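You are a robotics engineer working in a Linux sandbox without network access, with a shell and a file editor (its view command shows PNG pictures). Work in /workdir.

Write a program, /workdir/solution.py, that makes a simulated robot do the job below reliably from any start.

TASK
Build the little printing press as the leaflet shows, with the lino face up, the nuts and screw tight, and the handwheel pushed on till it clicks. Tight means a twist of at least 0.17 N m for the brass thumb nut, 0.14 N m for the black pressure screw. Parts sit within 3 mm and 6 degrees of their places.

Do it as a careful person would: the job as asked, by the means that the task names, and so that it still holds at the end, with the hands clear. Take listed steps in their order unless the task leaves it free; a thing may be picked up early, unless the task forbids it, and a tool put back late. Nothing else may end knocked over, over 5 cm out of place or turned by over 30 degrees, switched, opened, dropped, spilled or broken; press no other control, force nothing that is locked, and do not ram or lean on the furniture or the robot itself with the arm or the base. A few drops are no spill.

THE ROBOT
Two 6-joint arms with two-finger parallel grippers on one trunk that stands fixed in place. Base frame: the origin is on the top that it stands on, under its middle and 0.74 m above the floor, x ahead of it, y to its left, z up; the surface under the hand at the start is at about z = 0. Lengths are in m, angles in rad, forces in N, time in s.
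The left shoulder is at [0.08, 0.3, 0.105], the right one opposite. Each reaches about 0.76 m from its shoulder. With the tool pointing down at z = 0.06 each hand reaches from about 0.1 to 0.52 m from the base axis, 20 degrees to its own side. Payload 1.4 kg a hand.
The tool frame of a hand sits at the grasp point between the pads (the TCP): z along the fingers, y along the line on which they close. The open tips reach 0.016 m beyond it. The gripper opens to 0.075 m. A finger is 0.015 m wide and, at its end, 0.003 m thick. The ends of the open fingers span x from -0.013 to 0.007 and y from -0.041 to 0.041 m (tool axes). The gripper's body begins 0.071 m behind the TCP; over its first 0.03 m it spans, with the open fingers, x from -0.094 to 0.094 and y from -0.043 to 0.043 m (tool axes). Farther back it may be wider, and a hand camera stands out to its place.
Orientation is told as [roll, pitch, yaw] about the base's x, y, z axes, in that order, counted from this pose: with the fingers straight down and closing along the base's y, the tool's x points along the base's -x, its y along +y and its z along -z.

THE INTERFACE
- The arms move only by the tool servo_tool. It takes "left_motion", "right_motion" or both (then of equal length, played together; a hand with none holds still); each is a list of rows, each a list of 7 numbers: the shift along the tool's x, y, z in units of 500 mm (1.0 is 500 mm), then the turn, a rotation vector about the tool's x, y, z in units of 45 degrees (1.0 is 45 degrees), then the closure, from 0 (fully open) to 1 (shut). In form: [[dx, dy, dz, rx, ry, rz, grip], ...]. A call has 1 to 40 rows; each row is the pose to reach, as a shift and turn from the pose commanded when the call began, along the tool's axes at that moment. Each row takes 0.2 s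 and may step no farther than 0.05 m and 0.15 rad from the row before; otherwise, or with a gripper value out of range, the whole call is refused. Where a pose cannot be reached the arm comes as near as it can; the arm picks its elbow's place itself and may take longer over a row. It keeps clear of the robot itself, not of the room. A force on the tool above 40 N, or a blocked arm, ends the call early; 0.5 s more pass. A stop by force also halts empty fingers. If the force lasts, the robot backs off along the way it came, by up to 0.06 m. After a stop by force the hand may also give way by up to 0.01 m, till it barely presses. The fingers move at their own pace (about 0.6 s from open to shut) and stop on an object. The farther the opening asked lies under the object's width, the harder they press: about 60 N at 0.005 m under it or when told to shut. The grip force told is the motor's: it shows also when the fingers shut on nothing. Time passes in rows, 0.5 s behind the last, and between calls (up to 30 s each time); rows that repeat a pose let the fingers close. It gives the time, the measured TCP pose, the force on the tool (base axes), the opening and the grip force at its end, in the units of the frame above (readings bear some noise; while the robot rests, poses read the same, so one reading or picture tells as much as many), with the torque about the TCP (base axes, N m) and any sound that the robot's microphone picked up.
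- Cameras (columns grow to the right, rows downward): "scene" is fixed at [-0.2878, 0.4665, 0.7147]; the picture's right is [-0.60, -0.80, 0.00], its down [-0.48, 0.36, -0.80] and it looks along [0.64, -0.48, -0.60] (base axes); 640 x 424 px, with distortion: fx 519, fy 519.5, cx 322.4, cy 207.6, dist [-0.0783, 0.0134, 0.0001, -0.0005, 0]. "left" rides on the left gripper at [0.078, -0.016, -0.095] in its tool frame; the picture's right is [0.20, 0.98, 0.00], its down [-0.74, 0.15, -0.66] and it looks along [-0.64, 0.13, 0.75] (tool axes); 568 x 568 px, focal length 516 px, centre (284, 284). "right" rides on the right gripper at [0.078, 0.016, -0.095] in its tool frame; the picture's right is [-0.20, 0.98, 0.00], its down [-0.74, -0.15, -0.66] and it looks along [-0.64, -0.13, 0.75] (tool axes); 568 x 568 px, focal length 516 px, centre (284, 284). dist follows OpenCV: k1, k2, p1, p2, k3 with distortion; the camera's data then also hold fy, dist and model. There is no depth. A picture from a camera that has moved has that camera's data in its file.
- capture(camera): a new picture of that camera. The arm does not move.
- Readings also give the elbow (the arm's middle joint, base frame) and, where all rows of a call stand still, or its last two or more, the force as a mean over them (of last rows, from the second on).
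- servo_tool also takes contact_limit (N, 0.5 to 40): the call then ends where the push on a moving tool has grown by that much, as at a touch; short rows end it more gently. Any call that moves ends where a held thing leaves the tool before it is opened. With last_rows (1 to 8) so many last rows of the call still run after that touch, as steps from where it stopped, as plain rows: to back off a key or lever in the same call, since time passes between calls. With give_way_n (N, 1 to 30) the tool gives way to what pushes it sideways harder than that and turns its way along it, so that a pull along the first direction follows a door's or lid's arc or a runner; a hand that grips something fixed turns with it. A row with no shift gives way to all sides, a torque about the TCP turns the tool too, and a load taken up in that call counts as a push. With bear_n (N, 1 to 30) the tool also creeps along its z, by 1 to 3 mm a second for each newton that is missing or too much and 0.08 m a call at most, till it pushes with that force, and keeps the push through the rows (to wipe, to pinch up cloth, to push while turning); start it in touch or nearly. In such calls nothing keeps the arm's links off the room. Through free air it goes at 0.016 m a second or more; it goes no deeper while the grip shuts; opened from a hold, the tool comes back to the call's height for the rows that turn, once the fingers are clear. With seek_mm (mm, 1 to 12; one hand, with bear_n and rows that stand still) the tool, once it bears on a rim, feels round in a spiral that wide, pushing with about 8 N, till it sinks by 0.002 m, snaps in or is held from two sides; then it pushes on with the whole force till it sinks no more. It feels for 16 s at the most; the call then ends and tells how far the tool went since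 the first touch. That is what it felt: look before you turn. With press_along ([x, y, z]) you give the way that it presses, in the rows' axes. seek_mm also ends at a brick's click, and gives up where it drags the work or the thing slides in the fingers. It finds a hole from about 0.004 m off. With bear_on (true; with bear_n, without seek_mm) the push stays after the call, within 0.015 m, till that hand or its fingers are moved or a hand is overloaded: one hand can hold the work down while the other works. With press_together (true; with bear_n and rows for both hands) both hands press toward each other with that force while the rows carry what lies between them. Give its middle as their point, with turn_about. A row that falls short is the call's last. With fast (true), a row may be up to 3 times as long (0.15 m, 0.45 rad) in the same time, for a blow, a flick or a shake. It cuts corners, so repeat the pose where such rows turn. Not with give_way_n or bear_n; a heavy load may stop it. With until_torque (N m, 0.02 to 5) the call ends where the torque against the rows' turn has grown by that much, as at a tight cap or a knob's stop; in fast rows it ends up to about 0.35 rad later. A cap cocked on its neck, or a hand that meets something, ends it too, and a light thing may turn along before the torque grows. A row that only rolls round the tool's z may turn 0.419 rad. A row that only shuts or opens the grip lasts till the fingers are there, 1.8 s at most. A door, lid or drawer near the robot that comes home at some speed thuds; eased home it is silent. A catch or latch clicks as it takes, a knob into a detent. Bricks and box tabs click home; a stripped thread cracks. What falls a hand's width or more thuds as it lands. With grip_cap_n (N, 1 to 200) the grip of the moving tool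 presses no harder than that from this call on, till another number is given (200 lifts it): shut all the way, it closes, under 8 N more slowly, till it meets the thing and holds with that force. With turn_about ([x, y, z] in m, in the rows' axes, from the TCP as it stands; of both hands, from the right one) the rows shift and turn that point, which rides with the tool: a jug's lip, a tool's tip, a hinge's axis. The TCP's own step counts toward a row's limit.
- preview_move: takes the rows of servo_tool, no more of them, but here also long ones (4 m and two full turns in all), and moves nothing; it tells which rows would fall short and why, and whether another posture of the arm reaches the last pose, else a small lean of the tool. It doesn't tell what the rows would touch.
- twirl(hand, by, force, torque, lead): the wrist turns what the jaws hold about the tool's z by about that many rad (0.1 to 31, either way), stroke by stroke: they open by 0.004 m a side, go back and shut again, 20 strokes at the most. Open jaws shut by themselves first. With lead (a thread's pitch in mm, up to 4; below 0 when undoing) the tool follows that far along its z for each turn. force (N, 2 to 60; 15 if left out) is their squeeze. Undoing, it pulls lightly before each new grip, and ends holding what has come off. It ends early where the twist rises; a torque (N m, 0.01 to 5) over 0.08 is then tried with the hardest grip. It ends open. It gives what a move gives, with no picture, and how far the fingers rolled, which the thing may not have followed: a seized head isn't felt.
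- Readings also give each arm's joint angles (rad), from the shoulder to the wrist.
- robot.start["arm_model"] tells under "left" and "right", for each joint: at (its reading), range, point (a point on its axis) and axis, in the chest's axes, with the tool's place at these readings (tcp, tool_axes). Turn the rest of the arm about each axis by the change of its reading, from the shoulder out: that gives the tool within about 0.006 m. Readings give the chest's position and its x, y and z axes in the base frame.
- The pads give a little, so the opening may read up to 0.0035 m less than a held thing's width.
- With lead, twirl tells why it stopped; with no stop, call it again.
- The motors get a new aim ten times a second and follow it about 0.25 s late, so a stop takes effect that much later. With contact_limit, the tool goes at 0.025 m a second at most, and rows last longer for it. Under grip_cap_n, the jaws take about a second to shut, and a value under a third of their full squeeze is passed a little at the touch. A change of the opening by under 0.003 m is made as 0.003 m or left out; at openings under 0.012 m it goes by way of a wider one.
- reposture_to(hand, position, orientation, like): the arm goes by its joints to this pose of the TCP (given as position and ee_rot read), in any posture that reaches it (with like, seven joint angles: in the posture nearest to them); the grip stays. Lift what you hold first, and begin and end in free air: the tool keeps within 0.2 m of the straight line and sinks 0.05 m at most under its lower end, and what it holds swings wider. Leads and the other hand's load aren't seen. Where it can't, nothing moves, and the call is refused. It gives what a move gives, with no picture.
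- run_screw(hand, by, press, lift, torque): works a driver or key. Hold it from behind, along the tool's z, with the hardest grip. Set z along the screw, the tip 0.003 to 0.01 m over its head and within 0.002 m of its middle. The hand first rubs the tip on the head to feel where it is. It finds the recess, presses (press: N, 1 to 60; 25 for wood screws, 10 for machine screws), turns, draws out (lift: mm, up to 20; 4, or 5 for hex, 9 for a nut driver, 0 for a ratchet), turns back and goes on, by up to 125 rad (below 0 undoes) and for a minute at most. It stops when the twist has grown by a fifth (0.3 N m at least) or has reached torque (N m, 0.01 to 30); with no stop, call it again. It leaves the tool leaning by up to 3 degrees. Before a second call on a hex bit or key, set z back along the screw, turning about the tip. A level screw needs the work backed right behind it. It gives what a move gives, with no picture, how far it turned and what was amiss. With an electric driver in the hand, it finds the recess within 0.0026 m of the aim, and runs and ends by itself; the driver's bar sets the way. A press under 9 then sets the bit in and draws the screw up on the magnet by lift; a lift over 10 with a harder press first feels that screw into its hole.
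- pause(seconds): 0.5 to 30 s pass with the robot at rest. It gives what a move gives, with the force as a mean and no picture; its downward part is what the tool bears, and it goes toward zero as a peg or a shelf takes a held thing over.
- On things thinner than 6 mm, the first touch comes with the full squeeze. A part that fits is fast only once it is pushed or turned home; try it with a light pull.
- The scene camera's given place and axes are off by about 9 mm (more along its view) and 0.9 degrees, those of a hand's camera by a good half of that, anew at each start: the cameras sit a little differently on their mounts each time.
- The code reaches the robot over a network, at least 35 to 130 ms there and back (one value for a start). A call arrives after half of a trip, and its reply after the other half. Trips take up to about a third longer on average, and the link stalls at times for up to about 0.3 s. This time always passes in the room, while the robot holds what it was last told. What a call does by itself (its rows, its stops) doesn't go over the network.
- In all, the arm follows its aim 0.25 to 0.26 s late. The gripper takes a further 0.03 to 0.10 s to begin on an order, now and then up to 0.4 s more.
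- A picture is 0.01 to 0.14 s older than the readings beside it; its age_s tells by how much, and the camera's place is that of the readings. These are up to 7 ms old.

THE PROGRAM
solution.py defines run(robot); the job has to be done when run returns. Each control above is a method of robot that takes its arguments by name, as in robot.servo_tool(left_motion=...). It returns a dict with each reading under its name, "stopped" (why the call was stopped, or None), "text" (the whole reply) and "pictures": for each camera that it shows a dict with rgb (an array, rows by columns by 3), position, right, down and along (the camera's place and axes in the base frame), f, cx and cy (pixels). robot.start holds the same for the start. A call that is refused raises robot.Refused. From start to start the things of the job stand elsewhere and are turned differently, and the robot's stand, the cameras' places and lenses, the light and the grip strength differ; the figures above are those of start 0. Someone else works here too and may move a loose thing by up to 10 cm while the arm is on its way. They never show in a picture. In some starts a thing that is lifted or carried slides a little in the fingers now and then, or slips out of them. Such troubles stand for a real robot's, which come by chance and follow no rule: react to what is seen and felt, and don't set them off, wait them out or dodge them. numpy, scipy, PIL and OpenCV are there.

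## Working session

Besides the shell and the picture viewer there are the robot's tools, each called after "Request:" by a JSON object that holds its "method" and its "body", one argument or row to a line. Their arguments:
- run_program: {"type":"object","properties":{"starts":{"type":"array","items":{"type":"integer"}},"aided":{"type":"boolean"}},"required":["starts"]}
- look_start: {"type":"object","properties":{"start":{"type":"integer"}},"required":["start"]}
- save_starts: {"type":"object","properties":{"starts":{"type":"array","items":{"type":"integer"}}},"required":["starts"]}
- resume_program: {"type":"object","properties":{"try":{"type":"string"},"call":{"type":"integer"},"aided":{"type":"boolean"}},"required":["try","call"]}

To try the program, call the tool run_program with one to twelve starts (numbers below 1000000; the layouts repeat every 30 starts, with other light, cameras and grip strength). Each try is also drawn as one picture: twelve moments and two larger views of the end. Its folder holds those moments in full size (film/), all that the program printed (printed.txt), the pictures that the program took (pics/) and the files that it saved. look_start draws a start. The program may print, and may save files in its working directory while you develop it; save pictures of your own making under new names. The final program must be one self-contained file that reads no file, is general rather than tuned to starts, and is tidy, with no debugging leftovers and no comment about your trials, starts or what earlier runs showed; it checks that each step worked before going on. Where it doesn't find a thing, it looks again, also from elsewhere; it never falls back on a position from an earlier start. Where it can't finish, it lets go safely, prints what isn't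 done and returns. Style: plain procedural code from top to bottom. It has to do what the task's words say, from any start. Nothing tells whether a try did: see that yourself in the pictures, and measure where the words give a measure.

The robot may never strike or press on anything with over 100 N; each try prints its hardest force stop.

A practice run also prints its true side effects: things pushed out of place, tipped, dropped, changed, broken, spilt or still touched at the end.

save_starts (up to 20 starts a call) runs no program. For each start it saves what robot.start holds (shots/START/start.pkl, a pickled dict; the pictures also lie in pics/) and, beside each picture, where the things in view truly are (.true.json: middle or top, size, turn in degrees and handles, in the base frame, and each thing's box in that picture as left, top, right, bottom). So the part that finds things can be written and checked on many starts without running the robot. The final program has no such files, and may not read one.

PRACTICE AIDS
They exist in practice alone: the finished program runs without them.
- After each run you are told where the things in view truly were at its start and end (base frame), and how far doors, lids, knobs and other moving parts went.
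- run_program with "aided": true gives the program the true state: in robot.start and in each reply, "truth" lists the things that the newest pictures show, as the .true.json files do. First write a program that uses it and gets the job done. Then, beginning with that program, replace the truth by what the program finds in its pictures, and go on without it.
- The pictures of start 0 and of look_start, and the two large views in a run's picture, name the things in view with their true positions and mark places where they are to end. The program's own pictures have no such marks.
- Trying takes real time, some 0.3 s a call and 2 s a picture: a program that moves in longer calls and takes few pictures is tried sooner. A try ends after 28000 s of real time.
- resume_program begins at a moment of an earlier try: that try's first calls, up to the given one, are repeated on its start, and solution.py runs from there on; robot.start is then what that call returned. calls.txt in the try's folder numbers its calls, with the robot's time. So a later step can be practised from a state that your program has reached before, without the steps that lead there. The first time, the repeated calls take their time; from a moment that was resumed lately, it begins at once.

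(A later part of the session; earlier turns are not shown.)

```bash
cd /workdir; cat src/h_planning.py src/j_screwing.py src/j_wheel.py src/k_job.py src/z_run.py
```

```text
# ---------------------------------------------------------------- choosing grasps
# The hand comes and goes straight from above, so a map of heights tells where it has room.

MAP_CORNER, MAP_SIZE = np.array([-0.2, -0.9]), np.array([1000, 1800])
HOVER = 0.045


def height_map(things):
    """The top of the highest thing over each square millimetre."""
    heights = np.zeros(MAP_SIZE, np.float32)
    for thing in things:
        for solid, planes in zip(thing.shape.solids, np.split(thing.shape.planes, thing.shape.first[1:])):
            corners = (apply(thing.pose, solid)[:, :2] - MAP_CORNER) / MM
            low, high = (np.clip(end, 0, MAP_SIZE).astype(int) for end in (corners.min(0), corners.max(0) + 2))
            patch = np.s_[low[0]:high[0], low[1]:high[1]]
            normals = planes[:, :3] @ thing.pose[:3, :3].T
            rise = np.where(np.abs(normals[:, 2]) < 1e-6, 1e-6, normals[:, 2])
            cells = np.moveaxis(np.mgrid[patch], 0, 2) * MM + MAP_CORNER
            levels = (normals @ thing.pose[:3, 3] - planes[:, 3] - cells @ normals[:, :2].T) / rise
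            top = levels[..., rise > 0].min(2)
            heights[patch] = np.maximum(heights[patch], top * (top > levels[..., rise < 0].max(2)))
    return heights


def widened(heights, radius):
    return cv2.dilate(heights, cv2.getStructuringElement(cv2.MORPH_ELLIPSE, (2 * radius + 1,) * 2))


def headroom(heights, points):
    """How far the lowest of some points is above the map."""
    cells = ((points[..., :2] - MAP_CORNER) / MM + 0.5).astype(int).clip(0, MAP_SIZE - 1)
    return (points[..., 2] - heights[cells[..., 0], cells[..., 1]]).min(-1)


def maps_around(part, tight, roomy, resting=False):
    """Maps of all but a part, widened by the room that the hand needs and by the room that it likes."""
    heights = height_map(obstacles(part))
    sink = headroom(heights, apply(part.pose, part.shape.hull_points)) if resting else 0
    heights += np.clip(sink, -0.006, 0.005) * (sink < 0.005)
    return widened(heights, tight), widened(heights, roomy)


def reach_costs(arm, tools, shifts):
    """The strain of the worst posture that the tools have at these shifts."""
    costs, partner = np.zeros(tools.shape[:-2]), other(arm)
    for shift in shifts:
        open_ = np.isfinite(costs)
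        joints = joints_for(arm, moved(shift) @ tools[open_])
        if partner.held:
            joints[~(ball_gap(balls(arm, joints), RADII, balls(partner, partner.joints), RADII) > 0.03)] = np.nan
        costs[open_] = np.maximum(costs[open_], strain(arm, joints, 0.02 if arm.held else 0.06))
    return costs


def way_out(tool):
    """The steepest way up along the faces that the fingers close on."""
    return unit(Z - tool[2, 1] * tool[:3, 1])


def grasp_costs(arm, kind, grasps, pose, maps, shifts, drop=0, releasing=False):
    """For each twin and grasp on a part at a pose: a cost, and how far above the pose the hand has to stop."""
    tools = (pose @ kind.twins)[:, None] @ grasps.poses
    slants, stops = np.abs(tools[..., :3, 1] @ unit(shifts[0])), np.zeros(tools.shape[:2])
    costs = np.where((tools[..., 2, 2] < 0.2) & (slants < (0.2 if releasing else 0.6)), 0.4 * (1 + tools[..., 2, 2]) + 2 * slants, np.inf)
    costs[np.isfinite(costs)] += reach_costs(arm, tools[np.isfinite(costs)], shifts)
    for failure in world.failures:
        costs += 2 * np.exp(-np.sum(((tools - failure) / [0.7, 0.7, 0.7, 0.03]) ** 2, axis=(2, 3)))
    for t, g in zip(*np.nonzero(np.isfinite(costs))):
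        opening = min(grasps.widths[g] + 7, 75) if releasing else grasps.openings[g]
        points = apply(tools[t, g].astype(np.float32), hand_points(arm.side, int(grasps.widths[g]), int(opening)))
        if slants[t, g] > 0.1:
            points = np.vstack([points, points + 0.02 * way_out(tools[t, g])])
        stops[t, g] = max(0, MM - headroom(maps[0], points))
        squeeze = np.clip(2 * MM - stops[t, g] - headroom(maps[1], points), 0, 0.008)
        costs[t, g] += np.inf if stops[t, g] > drop else 80 * stops[t, g] + 150 * squeeze
    return costs, stops


def grasps_of(kind):
    """The grasps on a kind in which the pads have enough to hold and the rest of the hand keeps off."""
    if kind.grasps is None:
        pad = box(np.arange(-12, 6.5), [0], np.arange(-8, 16)) * MM
        pad = pad[depth(fingers_shape(0), pad + MM * Y) < 0]
        rows = []
        for closing, width, middles in kind.grips:
            for middle, turn, reach, sign in itertools.product(middles, np.arange(0, 360, 7.5), (13, 9, 2), (1, -1)[:2 - kind.round]):
                ahead = rigid(closing * np.radians(turn))[:3, :3] @ np.roll(closing, 1)
                pose = from_axes(np.cross(sign * closing, ahead), sign * closing, ahead, np.multiply(middle, MM)) @ moved((MM, 0, -reach * MM))
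                area = min((depth(kind.shape, apply(pose, pad + side * (width / 2 - 1) * MM * Y)) < 0).sum() for side in (1, -1))
                lever = length(np.multiply(middle, MM) - kind.shape.centre)
                if area > 24 and gap(hand_shape(1, width + 7), pose, kind.shape, HERE) > 1.5 * MM:
                    cost = 40 / area + 100 * lever * (1 + kind.weight) / np.sqrt(area) + 0.3 * (reach > 9) + 0.6 * (width < 12)
                    rows.append((pose, width, min(75, np.ptp(kind.shape.corners @ closing) / MM + 12), cost))
        kind.grasps = Record(**dict(zip(("poses", "widths", "openings", "costs"), map(np.array, zip(*rows)))))
    return kind.grasps


def fitted(name):
    return next((part for part in world.parts if part.state == "fitted" and part.kind.name == name), None)


def base_of(step):
    return fitted(step.base) or world.frame


def base_pose(step):
    """The frame's pose as the part that a step builds on has it."""
    base = base_of(step)
    return base.pose if base is world.frame else base.pose @ invert(base.step.seat)


def way_of(step):
    return world.frame.pose[:3, :3] @ step.way


def seat_costs(arm, kind, grasps, step, maps):
    """For each twin and grasp: the cost of setting a part in, and how far above its seat it is let go."""
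    shifts = [way_of(step) * (step.gates[0] + 0.005), np.zeros(3)]
    costs, stops = grasp_costs(arm, kind, grasps, base_pose(step) @ step.entry, maps, shifts, step.drop + 2 * MM * bool(arm.held), True)
    return np.where(arm.side * step.way[1] < 0, np.inf, costs), stops


def free_spots(part, count):
    """Places on the board with room round them, spread over what the arms reach."""
    taken = height_map(obstacles(part)) > BOARD_TOP + 0.004
    room = cv2.distanceTransform((~taken).astype(np.uint8), cv2.DIST_L2, 3) * MM
    inset = part.shape.radius / MM
    spots = apply(world.fixtures[1].pose, box(np.arange(inset - 165, 100, 10), np.arange(-300, 301, 10), [0]) * MM)
    cells = ((spots[:, :2] - MAP_CORNER) / MM).astype(int)
    space = np.minimum(room[cells[:, 0], cells[:, 1]] - part.shape.radius, length(spots[:, :2] - middle_of(world.frame)[:2]) - 0.11)
    chosen = []
    for aim in np.linspace(-0.15, 0.2, count):
        worth = space.clip(None, 0.04) - 0.15 * length(spots[:, :2] - (0.25, aim)) - (space < 0.012)
        chosen.append(spots[worth.argmax()])
    return np.unique(chosen, axis=0)


def table_costs(arm, kind, grasps, poses):
    """For each pose on the open table and each grasp: a rough cost of the best twin."""
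    costs = np.full((len(poses), len(kind.twins), len(grasps.poses)), np.inf)
    corners = np.array([hand_shape(arm.side, int(opening)).corners for opening in grasps.openings])
    for k, pose in enumerate(poses):
        tools = (pose @ kind.twins)[:, None] @ grasps.poses
        lowest = np.einsum("tgd,gnd->tgn", tools[..., 2, :3], corners).min(2) + tools[..., 2, 3]
        fine = (tools[..., 2, 2] < -0.2) & (np.abs(tools[..., 2, 1]) < 0.2) & (lowest > BOARD_TOP + 0.5 * MM)
        costs[k][fine] = reach_costs(arm, tools[fine], [HOVER * Z, 0 * Z]) + 0.8 * (1 + tools[fine][:, 2, 2])
    return costs.min(1)


def table_poses(part):
    """Steady poses in which a part can be put down."""
    kind = part.kind
    ups = {"screw": [X], "nut": [Z, -Z, X], "handwheel": [Y, -Y]}.get(kind.name, kind.ups)
    return np.array([moved(spot) @ pose for spot in free_spots(part, 3) for pose in rest_poses(kind, ups, 30)])


def shifted_poses(part):
    """Poses on free spots of the board in which a part lies the same way up as now."""
    level = resting(part.shape, part.pose[2, :3])
    return np.array([moved(spot) @ turn @ level for spot in free_spots(part, 5) for turn in spin(2, np.arange(12) * PI / 6)])


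def regrasp_costs(part, picks, seats, toll):
    """Poses to put a part down in, and for each of them, each arm and each grasp the cost of going on that way."""
    kind, grasps = part.kind, grasps_of(part.kind)
    poses, maps = table_poses(part), maps_around(part, 2, 8)
    table = np.stack([table_costs(arm, kind, grasps, poses) for arm in world.arms], axis=1)
    checked = set()
    while True:
        onward = seats
        for _ in range(4):
            values = (table + grasps.costs + onward).min((1, 2)) + toll
            through = table + values[:, None, None]
            onward = np.minimum(seats, through.min(0))
        first = (through + picks).min((1, 2)).argmin()
        second = (through + table[first] + grasps.costs).min((1, 2)).argmin()
        if {first, second} <= checked or len(checked) > 24:
            return poses, through
        for k in {first, second} - checked:
            checked.add(k)
            table[k] = [grasp_costs(arm, kind, grasps, poses[k], maps, [HOVER * Z, 0 * Z], MM)[0].min(0) for arm in world.arms]


def plan(part, step, toll):
    """The arm and grasp to take a part with, and the poses to put it down in, best first, if it cannot go straight in.

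    toll is the cost of putting it down and taking it anew. Where no grasp leads on, the part is only moved into the open."""
    kind, grasps = part.kind, grasps_of(part.kind)
    near, far = maps_around(part, 2, 8, True), maps_around(part, 2, 4)
    picks, stops = np.swapaxes([grasp_costs(arm, kind, grasps, part.pose, near, [HOVER * Z, 0 * Z], 8 * MM) for arm in world.arms], 0, 1)
    picks += grasps.costs + 400 * stops
    deep = np.where(stops > 3 * MM, np.inf, picks)
    onward = seats = np.array([seat_costs(arm, kind, grasps, step, far)[0].min(0) for arm in world.arms])
    if not (deep.min(1) + seats).min() < (seats + grasps.costs).min() + toll + 1:
        poses, through = regrasp_costs(part, deep.min(1), seats, toll)
        onward = np.minimum(seats, through.min(0))
    totals = deep + onward[:, None]
    stuck = not np.isfinite(totals.min())
    if not np.isfinite(picks.min()):
        doubt(part)
        raise Trouble("there is no way to take the %s" % kind.name)
    a, t, g = np.unravel_index((picks if stuck else totals).argmin(), totals.shape)
    pose = invert(part.pose) @ moved(stops[a, t, g] * Z) @ part.pose @ kind.twins[t] @ grasps.poses[g]
    grasp = Record(pose=pose, width=grasps.widths[g], opening=grasps.openings[g], cost=totals.min())
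    if stuck:
        return world.arms[a], grasp, list(shifted_poses(part))
    if onward[a, g] == seats[a, g]:
        return world.arms[a], grasp, []
    return world.arms[a], grasp, [poses[k] for k in np.argsort(through[:, a, g])[:12] if np.isfinite(through[k, a, g])]


# ---------------------------------------------------------------- screwing down
# The wrist cannot hold the hand upright over the press, so the hand leans and swings round the part's axis.

TIP_CORNERS = fingers_shape(0).corners[fingers_shape(0).corners[:, 2] > 0.015]
KNURLS = {"nut": (22, 5.5), "screw": (30, 35)}
SWING = np.radians(7.5)


def turning_pose(part, step):
    """The arm, its pose on the part's base point and the angle for the longest easy stroke."""
    width, height = KNURLS[step.name]
    heights, best = widened(height_map(obstacles(part)), 4), (np.inf,)
    seat = base_pose(step)[:3, :3] @ step.seat[:3, 3] + base_pose(step)[:3, 3]
    for arm, lean in itertools.product(world.arms, np.radians(np.arange(-60, 61, 5))):
        tool = rigid(lean * Y) @ TOOL_DOWN
        ends = apply(tool, TIP_CORNERS) * (X + Z)
        tools = spin(2, -SWING * np.arange(48)) @ moved(height * MM * Z - ends[ends[:, 2].argmin()]) @ tool
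        costs = reach_costs(arm, moved(seat) @ tools, [0 * Z, (part.pose[2, 3] - seat[2] + 0.012) * Z])
        fine = np.isfinite(costs)
        costs[fine] += 99 * (headroom(heights, apply_all(moved(seat) @ tools[fine], hand_points(arm.side, width, width + 24))) < 3 * MM)
        worst = np.maximum.accumulate([np.roll(costs, -k) for k in range(21)])[4:] + 40 / np.arange(4, 21)[:, None] + abs(lean)
        count, first = np.unravel_index(worst.argmin(), worst.shape)
        best = min(best, (worst.min(), arm, tools[first], (count + 4) * SWING), key=lambda choice: choice[0])
    if best[0] > 50:
        raise Trouble("the hands have no room to turn the %s" % step.name)
    return best[1:]


def swung(tool, point, angles, shift):
    """A pose turned clockwise about the upright through a point, and shifted in step with the turn."""
    return [moved(shift * (k + 1) / len(angles)) @ turned_about(point, -angle * Z) @ tool for k, angle in enumerate(angles)]


def screw_down(part, step):
    """Turns a part down its thread stroke by stroke: lightly till it resists, then slowly and firmly till it is tight."""
    arm, grasp, span = turning_pose(part, step)
    width = KNURLS[step.name][0]
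    park(other(arm))
    set_fingers(arm, (width + 24) * MM)
    travel(arm, joints_for(arm, moved(part.pose[:3, 3] + 0.012 * Z) @ grasp))
    drift, stops, turned = np.zeros(3), 0, 0
    try:
        while turned < 12 * 2 * PI:
            if not refit(snap(arm), part, (3, 3, 3, 0.3, 0.3, 0.3) if turned == 0 else (0.5, 0.5, 1, 0.3, 0.3, 0.3)) and turned == 0:
                raise Trouble("the %s is not seen between the fingers" % step.name)
            point = part.pose[:3, 3]
            glide(arm, moved(point) @ grasp)
            set_fingers(arm, 0, 60 if stops else 18)
            if abs(arm.opening / MM + 1 - width) > 3:
                raise Trouble("the fingers did not close well on the %s" % step.name)
            start, droop = tool_of(arm), arm.droop
            angles = np.linspace(0, span / 2, 25)[1:] if stops else np.linspace(0, span, int(span / 0.11) + 2)[1:]
            path = swung(start, point, angles, drift * angles[-1] / span - 2 * MM * Z)
            follow(arm, postures_for(arm, path), until_torque=step.twist + 0.12 if stops else 0.14)
            stopped, angle = "torque" in (world.reading["stopped"] or ""), -twist(tool_of(arm) @ invert(start))[5]
            log('stroke',stops,stopped,'%.2f'%angle,'h %.1f'%((point-(base_pose(step)@step.seat)[:3,3])[2]*1000),(tool_of(arm) - turned_about(point, -angle * Z) @ start)[:3, 3]*1000,*ft(arm))
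            if angle > 0.8 * span:
                drift = (drift + (tool_of(arm) - turned_about(point, -angle * Z) @ start)[:3, 3] * (X + Y)) / 2
            arm.droop = droop
            relax(arm)
            set_fingers(arm, (width + 24) * MM)
            stops, turned = (stops + 1 if stops < 2 or angle < 0.4 else 2) * stopped, turned + max(angle, 0.3)
            if stops == 3:
                return True
            follow(arm, postures_for(arm, swung(raised(start, 4 * MM), point, np.arange(max(angle, 0.1), 0, -0.11), 0 * Z)))
    finally:
        set_fingers(arm, (width + 24) * MM)
        withdraw(arm, 0.04)
    return False


# ---------------------------------------------------------------- pushing the handwheel on

def bear(arm, tool, point, force):
    """Holds a pose with the commands so far ahead that the hand pushes on one of its points with a force."""
    aim = postures_for(arm, [tool])[0] + arm.droop + lead_for(arm, point, force)
    send(arm, spaced(arm, arm.aim, aim, 0.004, 0.03) + [aim] * 2)


def steady_press(way):
    """Bears down on the bridge with the free hand's fingertips, leaning against a push. Gives that hand's arm."""
    way = unit(-Z - 0.42 * way)
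    arm, tool = poking_pose(fitted("bridge"), apply(world.frame.pose, np.array([4, 42, 131.9]) * MM), way, 0)
    bring_tips(arm, tool, way)
    bear(arm, tool, TIP_CORNERS.mean(0), 4 * way)
    bear(arm, tool_of(arm), TIP_CORNERS.mean(0), 27 * way)
    return arm


def push_on(arm, way):
    """Pushes the held handwheel along its shaft ever harder till it clicks. Tells whether it did."""
    hub, start = invert(arm.held.grasp)[:3, 3], tool_of(arm)

    def push(force):
        bear(arm, raised(start, (tool_of(arm) - start)[:3, 3] @ way, way), hub, force * way)

    helper = steady_press(way)
    try:
        for force in range(6, 37, 3):
            push(force)
            if world.clicked:
                break
        push(0)
    finally:
        relax(helper)
        withdraw(helper, HOVER)
    return world.clicked


# ---------------------------------------------------------------- the job

def empty_hands():
    for arm in world.arms:
        if arm.held:
            put_down(arm, table_poses(arm.held))


def settle(part, step):
    """Brings a part that was set in all the way home."""
    tight = not step.twist
    for attempt in range(6):
        if check_place(part, step, step.seat if attempt else step.entry) and tight and (attempt or step.direct):
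            return
        shift, turn = offset_from(part, base_pose(step) @ step.seat)
        if length(turn) > 0.3 or length(shift[:2]) > (4 * MM if step.twist else 25 * MM):
            break
        if step.twist:
            tight = screw_down(part, step)
        else:
            push_home(part, step)
    part.state, part.credit = "loose", 2
    raise Trouble("the %s does not sit in its place" % step.name)


def fit_part(step):
    """Does one step of the leaflet."""
    part = None
    for attempt in range(14):
        try:
            empty_hands()
            if not part or part.state != "set":
                part = find(world.kinds[step.name])
                arm, grasp, downs = plan(part, step, 2.5 + attempt)
                pick(arm, part, grasp)
                if downs:
                    put_down(arm, downs)
                    continue
                set_in(arm, step)
            if step.name != "handwheel":
                settle(part, step)
            part.state, part.step = "fitted", step
            return map_ground()
        except FAULTS as trouble:
            print(trouble)
    raise Trouble("the %s could not be fitted" % step.name)


def keep_bed_home():
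    """Pushes the bed back where later work has slid it along. Tells whether it is at its place."""
    bed, lino = fitted("bed"), fitted("lino")
    for attempt in range(4):
        before = bed.pose
        try:
            if attempt:
                push_home(bed, bed.step)
            if check_place(bed, bed.step, bed.step.seat):
                return True
        except FAULTS as trouble:
            print(trouble)
        finally:
            lino.pose = bed.pose @ invert(before) @ lino.pose
    return False


def begin(robot):
    """Finds the press frame, and calibrates both arms with it."""
    world.robot, world.kinds, world.chance = robot, make_kinds(), np.random.default_rng(0)
    world.arms = [make_arm(robot.start, name) for name in ("left", "right")]
    world.fixtures, world.parts, world.failures, world.mistakes, world.margin = [], [], [], [], 0.035
    take(robot.start)
    for arm in world.arms:
        arm.aim, arm.sample = arm.joints, make_view(robot.start["pictures"][arm.name], HERE)
        find_fingers(arm, [arm.sample])
    find_frame()
    for arm in world.arms:
        calibrate(arm)
    world.margin, world.unseen, world.looker = 0.012, promise(CELLS), None
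    map_ground()


def clear_away():
    """Puts down what is still held, and draws both hands back."""
    manages(empty_hands)
    for arm in world.arms:
        manages(park, arm)


def run(robot):
    undone = ["fit the " + step.name for step in STEPS]
    try:
        begin(robot)
        survey()
        for step in STEPS:
            fit_part(step)
            undone.pop(0)
            if step.name == "lino":
                keep_bed_home()
        if not keep_bed_home():
            undone.append("bring the bed back to its place")
    except FAULTS as trouble:
        print(trouble)
    clear_away()
    print("Not done: " + ", ".join(undone) if undone else "The press is built.")
```

```bash
cd /workdir; cat src/i_handling.py
```

```text
# ---------------------------------------------------------------- taking and putting down

IN_HAND = np.array([2, 0.5, 2, 1, 4, 1])
ON_FRAME = (1, 1, 0.3, 0.2, 0.2, 0.7)


def raised(pose, height, way=Z):
    return moved(height * way) @ pose


def tool_of(arm):
    return tool_at(arm, arm.joints)


def withdraw(arm, height, way=Z):
    """Draws the hand straight back, as far as the arm allows."""
    lifts = np.array([raised(tool_of(arm), lift, way) for lift in np.linspace(0, max(height, MM), 12)])
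    joints = joints_for(arm, lifts)
    worth = np.isfinite(strain(arm, joints, 0)) + np.linspace(1, 1.5, len(lifts))
    follow(arm, line_to(arm, lifts[(worth * (joint_room(arm, joints) > 0).all(1)).argmax()]))


def stray(part, pose):
    """How far a part's corners lie from where they would at a pose, or at any that looks the same."""
    corners = part.shape.cloud
    return length(apply_all(pose @ part.kind.twins, corners) - apply(part.pose, corners)).max(1).min()


def nearest_twin(kind, pose, like):
    """The pose that looks the same as pose and is turned most like another."""
    twins = pose @ kind.twins
    twin = twins[np.sum(twins[:, :3, :3] * like[:3, :3], axis=(1, 2)).argmax()]
    if kind.round:
        old, new = like[:3, :3] @ kind.axis, twin[:3, :3] @ kind.axis
        twin[:3, :3] = (rigid(unit(np.cross(old, new)) * angle_between(old, new)) @ like)[:3, :3]
    return twin


def refit(view, part, spread):
    """Fits a part anew near its known pose. Tells whether it shows there."""
    known = part.pose
    score, share = best_fit(view, part, [known], spread, 18 + 3 * spread[0])
    seen = score > 0.66 and share > 0.25 and (tint_score(view, part, scenery()) > 0.3 or score > 0.8)
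    part.pose = nearest_twin(part.kind, part.pose, known) if seen else known
    return seen


def hand_tie(view, part, spread):
    return tie(view, invert(view.arm.eye), part, part.grasp, spread)


def fit_held(view, slack=1):
    """Finds how the part sits in the fingers of the hand that took a picture. Gives the fit's score."""
    part, fits = view.arm.held, []
    tool = view.pose @ invert(view.arm.eye)
    strays = world.chance.normal(size=(40, 6)) * IN_HAND * slack * np.repeat([MM, PI / 180], 3)
    poses = np.array([tool @ untwist(step) @ invert(part.grasp) for step in strays])
    for part.pose in [tool @ invert(part.grasp)] + [pose for _, pose in slide(view, part.shape, poses, 4, 1)[:3]]:
        adjust([part], [(view, part)], [hand_tie(view, part, IN_HAND * slack)], scenery(), np.geomspace(5, 1, 8))
        fits.append((fit_score(view, part, scenery())[0], part.pose))
        if fits[-1][0] > 0.85:
            break
    score, pose = max(fits, key=lambda fit: fit[0])
    part.pose = nearest_twin(part.kind, pose, tool @ invert(part.grasp))
    part.grasp = invert(part.pose) @ tool
    return score


def pick(arm, part, grasp):
    """Takes a part. The hand's camera leads the fingers round it."""
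    park(other(arm))
    set_fingers(arm, grasp.opening * MM)
    way = way_out(part.pose @ grasp.pose)
    world.failures.append(part.pose @ grasp.pose)
    travel(arm, joints_for(arm, raised(part.pose @ grasp.pose, HOVER, way)))
    try:
        for height, spread in ((HOVER / 2, (10, 10, 5, 4, 4, 6)), (0, (2, 2, 2, 2, 2, 2))):
            known, view = part.pose, snap(arm)
            if share_in_sight(view, part) > 0.3 and not refit(view, part, spread) or stray(part, known) > 0.02:
                raise Trouble("the %s is not where it was seen" % part.kind.name)
            short = glide(arm, raised(part.pose @ grasp.pose, height, way), height > 0) @ way
        if short > 4 * MM:
            raise Trouble("the fingers do not get round the %s" % part.kind.name)
        part.grasp, part.width = invert(part.pose) @ tool_of(arm), grasp.width
        set_fingers(arm, 0)
        if abs(arm.opening / MM + 1 - grasp.width) > 3:
            set_fingers(arm, grasp.opening * MM)
            raise Trouble("the fingers did not close well on the %s" % part.kind.name)
        part.grasp[:3, 3] -= part.grasp[:3, 1] * ((part.grasp[:3, 3] - grasp.pose[:3, 3]) @ part.grasp[:3, 1])
        arm.held, part.state, part.spare_poses = part, "held", shifted_poses(part)
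    finally:
        withdraw(arm, HOVER, Z if arm.held else way)
    fit_held(snap(arm))
    world.failures.pop()


def let_go(arm, state):
    relax(arm)
    part, arm.held = arm.held, None
    part.state = state
    set_fingers(arm, min(part.width + 7, 75) * MM)


def held_grasp(part):
    return Record(poses=part.grasp[None], widths=[part.width], openings=[part.width])


def put_down(arm, poses):
    """Puts the held part on the board, in the first of these poses that the hand has room for."""
    part = arm.held
    maps = maps_around(part, 2, 8)
    park(other(arm))
    for drop, pose in [*itertools.product((4 * MM, 12 * MM), poses), *itertools.product((4 * MM, 20 * MM, 50 * MM), part.spare_poses)]:
        costs, _ = grasp_costs(arm, part.kind, held_grasp(part), pose, maps, [HOVER * Z, drop * Z], drop, True)
        if np.isfinite(costs).any():
            tool = pose @ part.kind.twins[costs.argmin()] @ part.grasp
            if manages(travel, arm, joints_for(arm, raised(tool, HOVER))):
                advance(arm, raised(tool, -6 * MM))
                let_go(arm, "loose")
                return withdraw(arm, HOVER)
            if not arm.held:
                return
    raise Trouble("there is no place to put the %s down" % part.kind.name)


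# ---------------------------------------------------------------- setting parts in

def landmarks(view):
    """The frame, and those of its parts that show in a view."""
    return [world.frame] + [part for part in world.parts if part.state == "fitted" and share_in_sight(view, part) > 0.3]


def register(view):
    """Corrects a view's pose, and with it the arm's, by the press in it. Tells whether the press shows."""
    known, marks, fits = view.pose, landmarks(view), []
    belief = tie(ORIGIN, known, view, HERE, (4, 4, 4, 1, 1, 1))
    for shift in likely_shifts(view, marks, scenery(), 0.009) + [np.zeros(3)]:
        view.pose = moved(-shift) @ known
        adjust([view], [(view, mark) for mark in marks], [belief], scenery(), np.geomspace(5, 1, 8))
        scores, shares = np.transpose([fit_score(view, mark, scenery()) for mark in marks])
        fits.append((np.average(scores, weights=shares * [len(mark.shape.edges) for mark in marks] + 1e-6), view.pose))
        if fits[-1][0] > 0.78:
            break
    score, pose = max(fits, key=lambda fit: fit[0])
    view.pose = pose if score > 0.64 else known
    view.score = score
    if score > 0.72 and not view.arm.held and min(length(sighting[0] - view.joints) for sighting in view.arm.sightings) > 0.15:
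        note_sighting(view)
    move_view(view, view.pose)
    return score > 0.64


def move_view(view, pose):
    arm = view.arm
    view.pose, arm.offset = pose, pose @ invert(camera_at(arm, view.joints)) @ arm.offset
    if arm.held:
        arm.held.pose = tool_of(arm) @ invert(arm.held.grasp)


def watch(arm, path):
    """Brings the other hand's camera to where it sees the held part from the side, clear of the arm's path."""
    part, watcher = arm.held, other(arm)
    swept = balls(arm, path).reshape(-1, 3)
    own, last = (unit(camera_at(each, each.joints)[:3, 3] - middle_of(part)) for each in (arm, watcher))

    def dislike(joints, ways):
        room = ball_gap(balls(watcher, joints), RADII, swept, np.tile(RADII, len(path)))
        return np.where(room > 0.015, 4 * (ways @ own) ** 2 + 4 * (ways[:, 2] - 0.4) ** 2 + 2 * (ways @ last > 0.96), np.inf)

    set_fingers(watcher, FULL_OPENING)
    return look_at(watcher, part, 0.19 + part.shape.radius / 2, 0.37, dislike)


def measure(own, side, base):
    """Finds a held part and its base in the frame, from the hand's own picture and the other's. Tells whether that shows it.

    The part hides much of the press from its own hand, so the side view also gets to say where that hand is."""
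    arm, part = own.arm, own.arm.held
    views = [own, side] if side and register(side) else [own]
    modelled = own.pose
    register(own)
    fit_held(own)
    bases = without([base], [world.frame])
    ties = [tie(ORIGIN, view.pose, view, HERE, (1, 1, 3, 0.3, 0.3, 0.3)) for view in views[1:]] + [anchor(base, ON_FRAME) for base in bases]
    free, fits, held = [own, part] + views[1:] + bases, [], invert(own.pose) @ part.pose
    known = [item.pose for item in free]
    starts = [(own.pose, part.pose, 1)]
    if len(views) > 1:
        depths = np.array([raised(part.pose, off, unit(middle_of(part) - own.pose[:3, 3])) for off in np.arange(-14, 15, 2) * MM])
        starts += [(own.pose, pose, 1) for _, pose in slide(side, part.shape, depths, 6, 1)[:2]]
        part.pose = modelled @ held
        shifts = [0 * Z] + likely_shifts(side, [part], scenery(), 0.012)[:2]
        starts += [(moved(shift) @ modelled, moved(shift) @ part.pose, 2) for shift in shifts]
    for eye, start, slack in starts:
        for item, pose in zip(free, [eye, start] + known[2:]):
            item.pose = pose
        beliefs = [tie(ORIGIN, eye, own, HERE, (slack, slack, 3, 0.3, 0.3, 0.3)), hand_tie(own, part, IN_HAND)]
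        adjust(free, list(itertools.product(views, [part, world.frame] + bases)), ties + beliefs, scenery(), np.geomspace(5, 1, 8))
        scores = [fit_score(view, part, scenery())[0] for view in views]
        fits.append((sum(scores) + 0.5 * fit_score(own, world.frame, scenery())[0] - 0.04 * bool(fits), scores[-1], [item.pose for item in free]))
        if scores[-1] > 0.82:
            break
    _, score, poses = max(fits, key=lambda fit: fit[0])
    for item, pose in zip(free, poses):
        item.pose = pose
    tool = own.pose @ invert(arm.eye)
    part.grasp = invert(nearest_twin(part.kind, part.pose, tool @ invert(part.grasp))) @ tool
    for view in views:
        move_view(view, view.pose)
    return len(views) > 1 and score > 0.6


def line_up(arm, step, entry, gate, tolerance):
    """Brings the held part to a gate before its place, till both cameras see it in line."""
    part, watcher, seen = arm.held, other(arm), True
    for attempt in range(8):
        glide(arm, raised(base_pose(step) @ entry, gate, way_of(step)) @ part.grasp)
        if seen and shows(watcher, part):
            side = snap(watcher)
        else:
            side = watch(arm, line_to(arm, base_pose(step) @ entry @ part.grasp, 0.03))
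        seen = measure(snap(arm), side, base_of(step)) or attempt > 2
        misses = apply(part.pose, part.shape.cloud) - apply(base_pose(step) @ entry, part.shape.cloud)
        if seen and length(np.cross(misses, way_of(step))).max() < tolerance * (1 + 0.2 * attempt):
            return
    raise Trouble("the %s cannot be lined up" % part.kind.name)


def tap_in(arm, step, tool):
    """Taps on the rim with the held part, each time at the likeliest spot that is left. Gives the shift at which it sinks in."""
    way, hub = way_of(step), invert(arm.held.grasp)[:3, 3]
    across = world.frame.pose[:3, :3] @ np.diag(step.narrow) @ world.frame.pose[:3, :3].T
    spots = world.chance.normal(0, 1.5 * MM, (400, 3)) @ across
    chances, drift = np.exp(-0.5 * (length(spots) / (1.2 * MM)) ** 2), np.zeros(3)
    for _ in range(5):
        spot = spots[chances.argmax()]
        glide(arm, raised(moved(spot - drift) @ tool, step.gates[-1], way))
        for force in (1.8, 4):
            glide(arm, raised(moved(spot - drift) @ tool, step.rim - 1.5 * MM, way), False, lead_for(arm, hub, -force * way))
            miss = apply(tool_of(arm), hub) - apply(tool, hub)
            landed = miss @ across
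            log('tap', force, spot * 1000, miss * 1000)
            if length(landed) > 4.5 * MM:
                return None
            if miss @ way < max(step.rim - 4.5 * MM, step.guided):
                return landed
        drift += 0.4 * (landed - spot)
        chances *= 1 - 0.6 * np.exp(-(length(spots - landed) / MM) ** 2)
    return None


def lower_in(arm, step, tool, stop):
    """Brings the held part from its last gate toward a pose, up to stop before it. Tells whether it got far enough."""
    way, hub = way_of(step), invert(arm.held.grasp)[:3, 3]
    landed = tap_in(arm, step, tool) if step.rim else 0 * way
    if landed is None:
        return False
    goal = raised(moved(landed / 2) @ tool, stop, way)
    if (tool_of(arm) - goal)[:3, 3] @ way < 8 * MM or advance(arm, goal) < 5 * MM:
        glide(arm, goal, False, lead_for(arm, hub, -1.5 * way) * bool(step.twist))
    log('sunk', (apply(tool_of(arm), hub) - apply(tool, hub)) * 1000)
    return (apply(tool_of(arm), hub) - apply(tool, hub)) @ way < step.guided


def set_in(arm, step):
    """Carries the held part to its place, sets it in and lets go."""
    part, way = arm.held, way_of(step)
    costs, stops = seat_costs(arm, part.kind, held_grasp(part), step, maps_around(part, 1, 4))
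    if not np.isfinite(costs.min()):
        raise Trouble("the %s does not sit well in the fingers" % part.kind.name)
    entry, stop = step.entry @ part.kind.twins[costs.argmin()], stops.ravel()[costs.argmin()] - MM

    def tool_out(height):
        return raised(base_pose(step) @ entry, height, way) @ part.grasp

    def still_out():
        return (tool_of(arm) - tool_out(0))[:3, 3] @ way

    park(other(arm))
    world.failures.append(tool_out(0))
    travel(arm, joints_for(arm, tool_out(step.gates[0] + 0.005)))
    try:
        line_up(arm, step, entry, step.gates[0], 3 * MM)
        for _ in range(4):
            line_up(arm, step, entry, step.gates[-1], 1.7 * MM)
            world.clicked = False
            if lower_in(arm, step, tool_out(0), stop) and (step.name != "handwheel" or push_on(arm, -way)):
                world.failures.pop()
                return let_go(arm, "set")
        raise Trouble("the %s does not go in" % part.kind.name)
    finally:
        withdraw(arm, step.gates[0] + 0.005 - still_out(), way)


def shows(arm, thing):
    view = foreseen(arm, arm.joints)
    return length(view.pose[:3, 3] - middle_of(thing)) < 0.4 and share_in_sight(view, thing) > 0.35


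def offset_from(part, place):
    """The shift of a part's middle from a place, and the way that its top leans, both in the axes of the place."""
    relative = invert(nearest_twin(part.kind, place, part.pose)) @ part.pose
    turn = place[:3, :3].T @ nearest_twin(part.kind, place, part.pose)[:3, :3]
    return turn @ (apply(relative, part.shape.centre) - part.shape.centre), turn @ twist(relative)[3:]


def is_at(part, place):
    shift, turn = offset_from(part, place)
    return length(shift) < 2.2 * MM and abs(shift[2]) < 1.5 * MM and length(turn) < np.radians(4)


def check_place(part, step, place):
    """Looks at a part and its base, and once more from elsewhere if the part seems off. Tells whether it is at a place."""
    bases = without([base_of(step)], [world.frame])
    guesses = [base_pose(step) @ place, nearest_twin(part.kind, part.pose, base_pose(step) @ place)]
    part.pose, tried, views = guesses[0], [np.zeros(3)], []
    for attempt, arm in enumerate(sorted(world.arms, key=lambda arm: (not shows(arm, part), -arm.opening)) * 2):
        before = part.pose
        if attempt == 0 and shows(arm, part):
            view = snap(arm)
        else:
            park(other(arm))
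            set_fingers(arm, FULL_OPENING)
            view = look_at(arm, part, 0.19 + part.shape.radius / 2, 0.33, lambda joints, ways: 2 * (ways @ np.array(tried).T).max(1))
        tried.append(unit(camera_at(arm, arm.joints)[:3, 3] - middle_of(part)))
        score, share = best_fit(view, part, guesses, (2, 2, 4, 2, 2, 2)) if view and register(view) else (0, 0)
        if score < 0.7 or share < 0.25:
            part.pose = before
            continue
        views.append(view)
        beliefs = [anchor(part, [0.5] * 6, nearest_twin(part.kind, guesses[0], part.pose))] + [anchor(base, ON_FRAME) for base in bases]
        adjust([part] + bases, list(itertools.product(views, [part] + bases)), beliefs, scenery(), (5, 4, 3, 2, 1.5, 1, 1))
        part.pose = nearest_twin(part.kind, part.pose, guesses[0])
        if is_at(part, base_pose(step) @ place) or len(views) > 1:
            break
    if not views:
        if part.state != "fitted":
            forget(part)
        raise Trouble("the %s is not seen in its place" % part.kind.name)
    return is_at(part, base_pose(step) @ place)


def poking_pose(part, point, way, distance):
    """An arm and a pose in which its shut fingertips touch a point of a part, with room to push on."""
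    before, after = (widened(height_map(obstacles(apart)), 1) for apart in (None, part))
    tips = fingers_shape(0).corners[fingers_shape(0).corners[:, 2] > 0.015]
    yaw, pitch, roll = world.chance.uniform(-1, 1, (3, 4000)) * [[PI], [1.2], [0.6]]
    tools = spin(2, yaw) @ spin(1, pitch) @ spin(0, roll) @ TOOL_DOWN
    ends = apply_all(tools, tips - tips.mean(0))
    tools[:, :3, 3] = point - tools[:, :3, :3] @ tips.mean(0) - way * (ends @ way).max(1)[:, None]
    arms = [arm for arm in world.arms if not arm.held]
    costs = np.array([reach_costs(arm, tools, [HOVER * Z - 0.006 * way, distance * way]) for arm in arms]) - 2 * tools[:, :3, 2] @ way
    for a, k in zip(*np.unravel_index(np.argsort(costs, axis=None)[:np.isfinite(costs).sum()], costs.shape)):
        points = apply(tools[k], hand_points(arms[a].side, 0, 0))
        if min(headroom(before, points - 0.006 * way), headroom(after, points + distance * way)) > 1.5 * MM:
            return arms[a], tools[k]
    raise Trouble("the fingertips do not get at the %s" % part.kind.name)


def bring_tips(arm, tool, way):
    """Brings the shut fingertips to just before a pose in which they touch something."""
    park(other(arm))
    set_fingers(arm, 0)
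    travel(arm, joints_for(arm, raised(tool, HOVER * Z - 0.006 * way, 1)))
    for height in (HOVER / 3, 0):
        register(snap(arm))
        glide(arm, raised(tool, height * Z - 0.006 * way, 1))
    register(snap(arm))


def push_home(part, step):
    """Pushes a part that stands off its place along one axis. A flat one is slid toward its lower side."""
    seat = base_pose(step) @ step.seat
    part.pose = nearest_twin(part.kind, part.pose, seat)
    shift, turn = offset_from(part, seat)
    if step.name in ("bed", "lino"):
        shift = (shift + 0.03 * np.cross(Z, turn)) * (X + Y)
    back = np.sign(shift) * (np.abs(shift) == np.abs(shift).max())
    way = -seat[:3, :3] @ back
    face = part.shape.centre + back * (part.shape.high - part.shape.centre)
    path = apply(seat, face) - apply(part.pose, face)
    distance = max(path @ way, 0) + (1.2 * MM if step.name == "lino" else 0.2 * MM)
    arm, tool = poking_pose(part, apply(part.pose, face) + (path - way * (path @ way)) / 3, way, distance)
    bring_tips(arm, tool, way)
    glide(arm, raised(tool, distance, way), False)
    withdraw(arm, 0.012, -way)
    withdraw(arm, HOVER + 0.03)
    part.pose = moved(distance * way) @ part.pose
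```

```bash
cd /workdir/dev; cat spy.py w.py ed.py mk.py; cat sm; cat ds.py | head -60
```

```text
import pickle as _pk,time as _tm,traceback as _tb,os as _os,glob as _gl
np.set_printoptions(precision=1,suppress=True,linewidth=200)
class Spy:
    def __init__(s,robot): s.r=robot;s.start=robot.start;s.Refused=robot.Refused;s.log=[];s.truth=None;s.n=0;s.t=0;s.stop_at=9999
    def __getattr__(s,name):
        def call(**kw):
            assert _tm.time()-_T0<LIMIT and s.n<s.stop_at,'time is up'
            r=getattr(s.r,name)(**kw);s.n+=1;s.truth=r.get('truth',s.truth);s.t=r.get('time',s.t)
            if r.get('stopped'): log('STOPPED',r['stopped'])
            if name!='capture' and any(w in r.get('text','') for w in ('heard',)): log('SOUND',[l for l in r['text'].split('\n') if any(w in l for w in ('sound','click','thud','crack','heard'))])
            s.log.append((name,kw,{k:v for k,v in r.items() if k!='pictures'}));return r
        return call
LIMIT=5000;_T0=_tm.time();_L=open('log.txt','w');_last=[None]
def log(*a): _print('%d'%getattr(getattr(world,'robot',None),'n',0),*a,file=_L,flush=True)
_print=print
def print(*a): log('PRINT',*a)
def ft(arm): return 'F',np.array(world.reading[arm.name+'_wrist_force']),'T',np.array(world.reading[arm.name+'_wrist_torque'])*100,'w %.1f g %.0f'%(arm.opening*1000,world.reading[arm.name+'_grasp_force'])
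def mm(T): return np.r_[twist(T)[:3]*1000,np.degrees(twist(T)[3:])]
def rel(p): return mm(invert(world.frame.pose)@p)
def state():
    return dict(n=world.robot.n,frame=world.frame.pose,unseen=world.unseen,margin=world.margin,failures=world.failures,
      arms=[{k:v for k,v in vars(a).items() if k not in('held','sample')}|dict(held=next((i for i,p in enumerate(world.parts) if p is a.held),None),sample=Record(f=a.sample.f,size=a.sample.size,centre=a.sample.centre)) for a in world.arms],
      parts=[{k:v for k,v in vars(p).items() if k not in('kind','shape')}|dict(kind=p.kind.name) for p in world.parts])
def checkpoint(name): _pk.dump(state(),open('ck_%s.pkl'%name,'wb'));log('checkpoint',name,'sim %.0f real %.0f'%(world.robot.t,_tm.time()-_T0))
def restore(robot,d):
    global _T0;_T0=_tm.time()
    if isinstance(d,str): d=_pk.load(open(_gl.glob(d)[0],'rb'))
    world.robot,world.kinds,world.chance=robot,make_kinds(),np.random.default_rng(0);robot.n=d['n']
    world.frame=make_thing(frame_shape(),d['frame'],None);world.fixtures=[world.frame,make_thing(board_shape(),d['frame']),make_thing(surroundings_shape(),d['frame'])]
    world.unseen,world.margin,world.failures,world.looker=d['unseen'],d['margin'],d['failures'],None;world.mistakes=[]
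    world.parts=[Record(**p|dict(kind=world.kinds[p['kind']],shape=world.kinds[p['kind']].shape)) for p in d['parts']]
    world.arms=[Record(**a|dict(held=None if a['held'] is None else world.parts[a['held']])) for a in d['arms']]
    for p in world.parts:
        if p.state=='fitted': p.step=min((s for s in STEPS if s.name==p.kind.name),key=lambda s:length((world.frame.pose@s.seat-p.pose)[:3,3]))
    map_ground()
_o=dict(globals())
def snap(arm):
    v=_o['snap'](arm);v.n=world.robot.n;_os.makedirs('v',exist_ok=True);cv2.imwrite('v/%04d.png'%v.n,v.rgb.astype(np.uint8)[...,::-1])
    if hasattr(world,'unseen'): _pk.dump(state()|dict(arm=arm.name,white=v.white,truth=world.robot.truth),open('v/%04d.pkl'%v.n,'wb'))
    return v
def draw(view,things,tag=''):
    im=(255*(view.rgb/255.)**0.6).astype(np.uint8);U=[edge_pixels(view,invert(view.pose)@t.pose,seen_edges(view,t,scenery()))[1] for t in things]
    u=project(view,apply(invert(view.pose)@things[0].pose,things[0].shape.cloud));c=(u.min(0)+u.max(0))/2;r=min(284,(u.max(0)-u.min(0)).max()*0.7+40);c=(c.clip(r,568-r)-r).astype(int);r=int(2*r)
    im=cv2.resize(im[c[1]:c[1]+r,c[0]:c[0]+r],(400,400),interpolation=cv2.INTER_CUBIC if r<400 else cv2.INTER_AREA)
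    for k,uv in enumerate(U):
        for u in uv: cv2.circle(im,tuple((((u-c+0.5)*400/r-0.5)*16).astype(int)),12,[(255,0,255),(0,255,255),(255,255,0)][k%3],-1,cv2.LINE_AA,4)
    im=np.ascontiguousarray(im[::-1,::-1]);cv2.putText(im,'%d%s %s'%(view.n,view.arm.name[0],tag),(3,16),0,0.55,(255,255,0),2);_os.makedirs('o',exist_ok=True);cv2.imwrite('o/%04d.jpg'%view.n,im[...,::-1])
def hook(name,after):
    if name not in _o: return
    def f(*a,**k):
        r=_o[name](*a,**k);after(r,*a,**k);return r
    globals()[name]=f
sc=lambda v,p:'%.2f/%.2f/%.2f'%(*fit_score(v,p,scenery()),tint_score(v,p,scenery()))
hook('refit',lambda r,v,p,s:(log('refit',r,sc(v,p),rel(p.pose)),draw(v,[p],'refit')))
hook('examine',lambda r,v,p:(log('examine',p.kind.name,'%.2f'%p.credit,sc(v,p),rel(p.pose)),draw(v,[p],'examine')))
hook('fit_held',lambda r,v,*a:(_last[0] is not None and abs(_last[0].n-v.n)<2 or log('held %.2f'%r,mm(v.arm.held.grasp)),draw(v,[v.arm.held],'held')))
hook('register',lambda r,v:(_last.__setitem__(0,v),r or (log('register failed %.2f'%v.score,sc(v,world.frame)),draw(v,[world.frame],'register'))))
def _m(r,own,side,base):
    arm=own.arm;views=[v for v in (own,side) if v];p=arm.held;log('measure',r,*[sc(v,p)[:9]+':'+sc(v,world.frame)[:4] for v in views],rel(p.pose),'grasp',mm(p.grasp)[:3])
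    for v in views: draw(v,[p,world.frame]+[base]*(base is not world.frame),'measure')
hook('measure',_m)
hook('plan',lambda r,p,s,t:log('plan',p.kind.name,r[0].name,'cost %.1f'%r[1].cost,'w',r[1].width,mm(r[1].pose),len(r[2])))
hook('advance',lambda r,arm,*a:log('advance short %.1f'%(r*1000),'F',np.array(world.reading[arm.name+'_wrist_force'])))
hook('glide',lambda r,arm,tool,free=True,lead=0:log('  glide' if free else '  press',r*1000,*([] if free else ['F',np.array(world.reading[arm.name+'_wrist_force'])])))
hook('poking_pose',lambda r,p,*a:log('poke',r[0].name,a[-1]*1000,rel(r[1])[:3],r[1][:3,2]))
hook('set_fingers',lambda r,arm,o,*k:o==0 and not k and log('fingers %.0f -> %.1f'%(o*1000,arm.opening*1000)))
hook('turning_pose',lambda r,*a:log('turning',r[0].name,'lean %.0f span %.0f'%(np.degrees(np.arccos(-r[1][2,2])),np.degrees(r[2]))))
hook('check_place',lambda r,p,s,pl:(log('seat',p.kind.name,r,sc(_last[0],p),rel(p.pose),rel(base_pose(s))[:3] if s.base else ''),draw(_last[0],[p,world.frame],'seat')))
def saved(f):
    def run(robot):
        spy=Spy(robot);t0=_tm.time();c0=_tm.process_time()
        try: f(spy)
        except Exception: _print(_tb.format_exc()[-500:]);log(_tb.format_exc())
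        _print('real %.0f s cpu %.0f s calls %d'%(_tm.time()-t0,_tm.process_time()-c0,spy.n))
        if type(robot).__name__!='Fake': _pk.dump(spy.log,open('calls.pkl','wb'))
    return run
# whole run with checkpoints; a step that needs too many calls ends the run
_run=_o['run'];_k=[0];BUDGET=420
def fit_part(step):
    world.robot.stop_at=world.robot.n+BUDGET+200*bool(step.twist);_o['fit_part'](step);checkpoint('s%d'%next(k for k,s in enumerate(STEPS) if s is step))
    world.robot.stop_at=9999
def survey():
    checkpoint('cal');_o['survey']();checkpoint('survey')
    for p in world.parts: log(p.kind.name,'%.2f'%p.credit,(middle_of(p)-world.frame.pose[:3,3])*1000)
def _resume(robot):
    global begin,survey,STEPS
    if RESUME:
        def begin(r): restore(r,RESUME[0])
        def survey(): pass
        f=fit_part
        globals()['fit_part']=lambda step: f(step) if RESUME[1]<=next(k for k,s in enumerate(STEPS) if s is step)<STOP else None
    _run(robot)
def print(*a):
    if a and isinstance(a[0],Exception) and not isinstance(a[0],Trouble): log(''.join(_tb.format_exception(a[0])))
    log('PRINT',*a)
    if str(a[0]).startswith(('Not done','The press is')): _print(*a)
RESUME=None;STOP=14;LIMIT=8000
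run=saved(_resume)
def sub(f,a,b,every=False):
    f='/workdir/'+f;s=open(f).read();assert a in s,(f,a);open(f,'w').write(s.replace(a,b) if every else s.replace(a,b,1))
def cut(f,a,b,new=''):
    f='/workdir/'+f;s=open(f).read();i=s.index(a);j=s.index(b,i+1) if b else len(s);open(f,'w').write(s[:i]+new+s[j:])
A,B,C,CS,D,E,F,G,H,I,J,Z=['src/'+n+'.py' for n in 'a_geometry b_shapes c_vision c_with_search d_arms e_motion f_looking g_finding h_planning i_handling j_screwing z_run'.split()]
import sys,glob
src=''.join(open(f).read() for f in sorted(glob.glob('/workdir/src/*.py')))
for f in sys.argv[1:]: src+='\n\n'+open('/workdir/dev/'+f).read()
open('/workdir/solution.py','w').write(src)
#!/bin/bash
# sm RUN : summary of troubles
for d in /workdir/runs/$1_start${2:-*}; do echo "== ${d##*_}"; grep -aE "PRINT|checkpoint|STOPPED|Error" $d/log.txt | grep -av "torque grew\|held thing left" | awk '/checkpoint/{printf "%s:%s ", $3,$1; next}{n=$1; $1="";$2=""; m=substr($0,3,70); if(m==last){printf "+%s ",n}else{printf "\n   %s %s ",n,m}; last=m}' | sed 's/ the / /g'; echo; done
# dataset helpers
from st import *
import re
TN={'bearing':'bronze fork bearing','block':'black pressure block','steel roller':'steel roller','rubber roller':'black rubber roller','bed':'press bed','lino':'lino block','yoke':'steel yoke','bridge':'green bridge plate','nut':'brass thumb nut','screw':'black pressure screw','handwheel':'red handwheel','frame':'press frame'}
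def lines(runs,pat):
    for d in sorted(sum([glob.glob('/workdir/runs/%s'%(r.replace(':','_start') if ':' in r else r+'_start*')) for r in runs],[])):
        k=-1
        for l in open(d+'/log.txt',errors='ignore'):
            m=re.match(r'\d+ checkpoint s(\d+)',l)
            if m: k=int(m[1])
            if re.match(r'\d+ '+pat,l): yield d.split('/')[-1].replace('_start',':'),int(l.split()[0]),k+1,l
def logged_pose(l):
    v=np.array(list(map(float,re.search(r'\[([^]]*)\]',l)[1].split())));return world.frame.pose@untwist(np.r_[v[:3]*MM,np.radians(v[3:])])
def true_of(v,name,near=None):
    ts=[t for t in v.truth or [] if t['name']==TN[name]]
    return min(ts,key=lambda t:0 if near is None else length(np.array(t['centre'])-near)) if ts else None
def pair(run,n):
    fs=[int(f[-8:-4]) for f in sorted(glob.glob(rundir(run)+'/v/*.pkl'))];m=fs[fs.index(n)-1];s0=state_at(run,m);own=state_at(run,n);w=other(own.arm)
    side=add_screens(make_view(dict(rgb=s0.rgb,f=s0.f,cx=s0.centre[0]+.5,cy=s0.centre[1]+.5),camera_at(w,w.joints)),w,w.joints);side.arm,side.joints,side.white,side.n,side.truth=w,w.joints,s0.white,m,s0.truth
    for p in world.parts:
        if p.state=='fitted': p.step=min((s for s in STEPS if s.name==p.kind.name),key=lambda s:length((world.frame.pose@s.seat-p.pose)[:3,3]))
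    return own,side
def overlay(view,things,tag='',s=320):
    im=(255*(view.rgb/255.)**0.6).astype(np.uint8);U=[edge_pixels(view,invert(view.pose)@t.pose,seen_edges(view,t,scenery()))[1] for t in things]
    u=project(view,apply(invert(view.pose)@things[0].pose,things[0].shape.cloud));c=(u.min(0)+u.max(0))/2;r=min(284,(u.max(0)-u.min(0)).max()*0.7+40);c=(c.clip(r,568-r)-r).astype(int);r=int(2*r)
    im=cv2.resize(im[c[1]:c[1]+r,c[0]:c[0]+r],(s,s),interpolation=cv2.INTER_CUBIC if r<s else cv2.INTER_AREA)
    for k,uv in enumerate(U):
        for u in uv: cv2.circle(im,tuple((((u-c+0.5)*s/r-0.5)*16).astype(int)),12,[(255,0,255),(0,255,255),(255,255,0)][k%3],-1,cv2.LINE_AA,4)
    im=np.ascontiguousarray(im[::-1,::-1]);cv2.putText(im,'%d%s %s'%(view.n,view.arm.name[0],tag),(3,16),0,0.55,(255,255,0),2);return im
```

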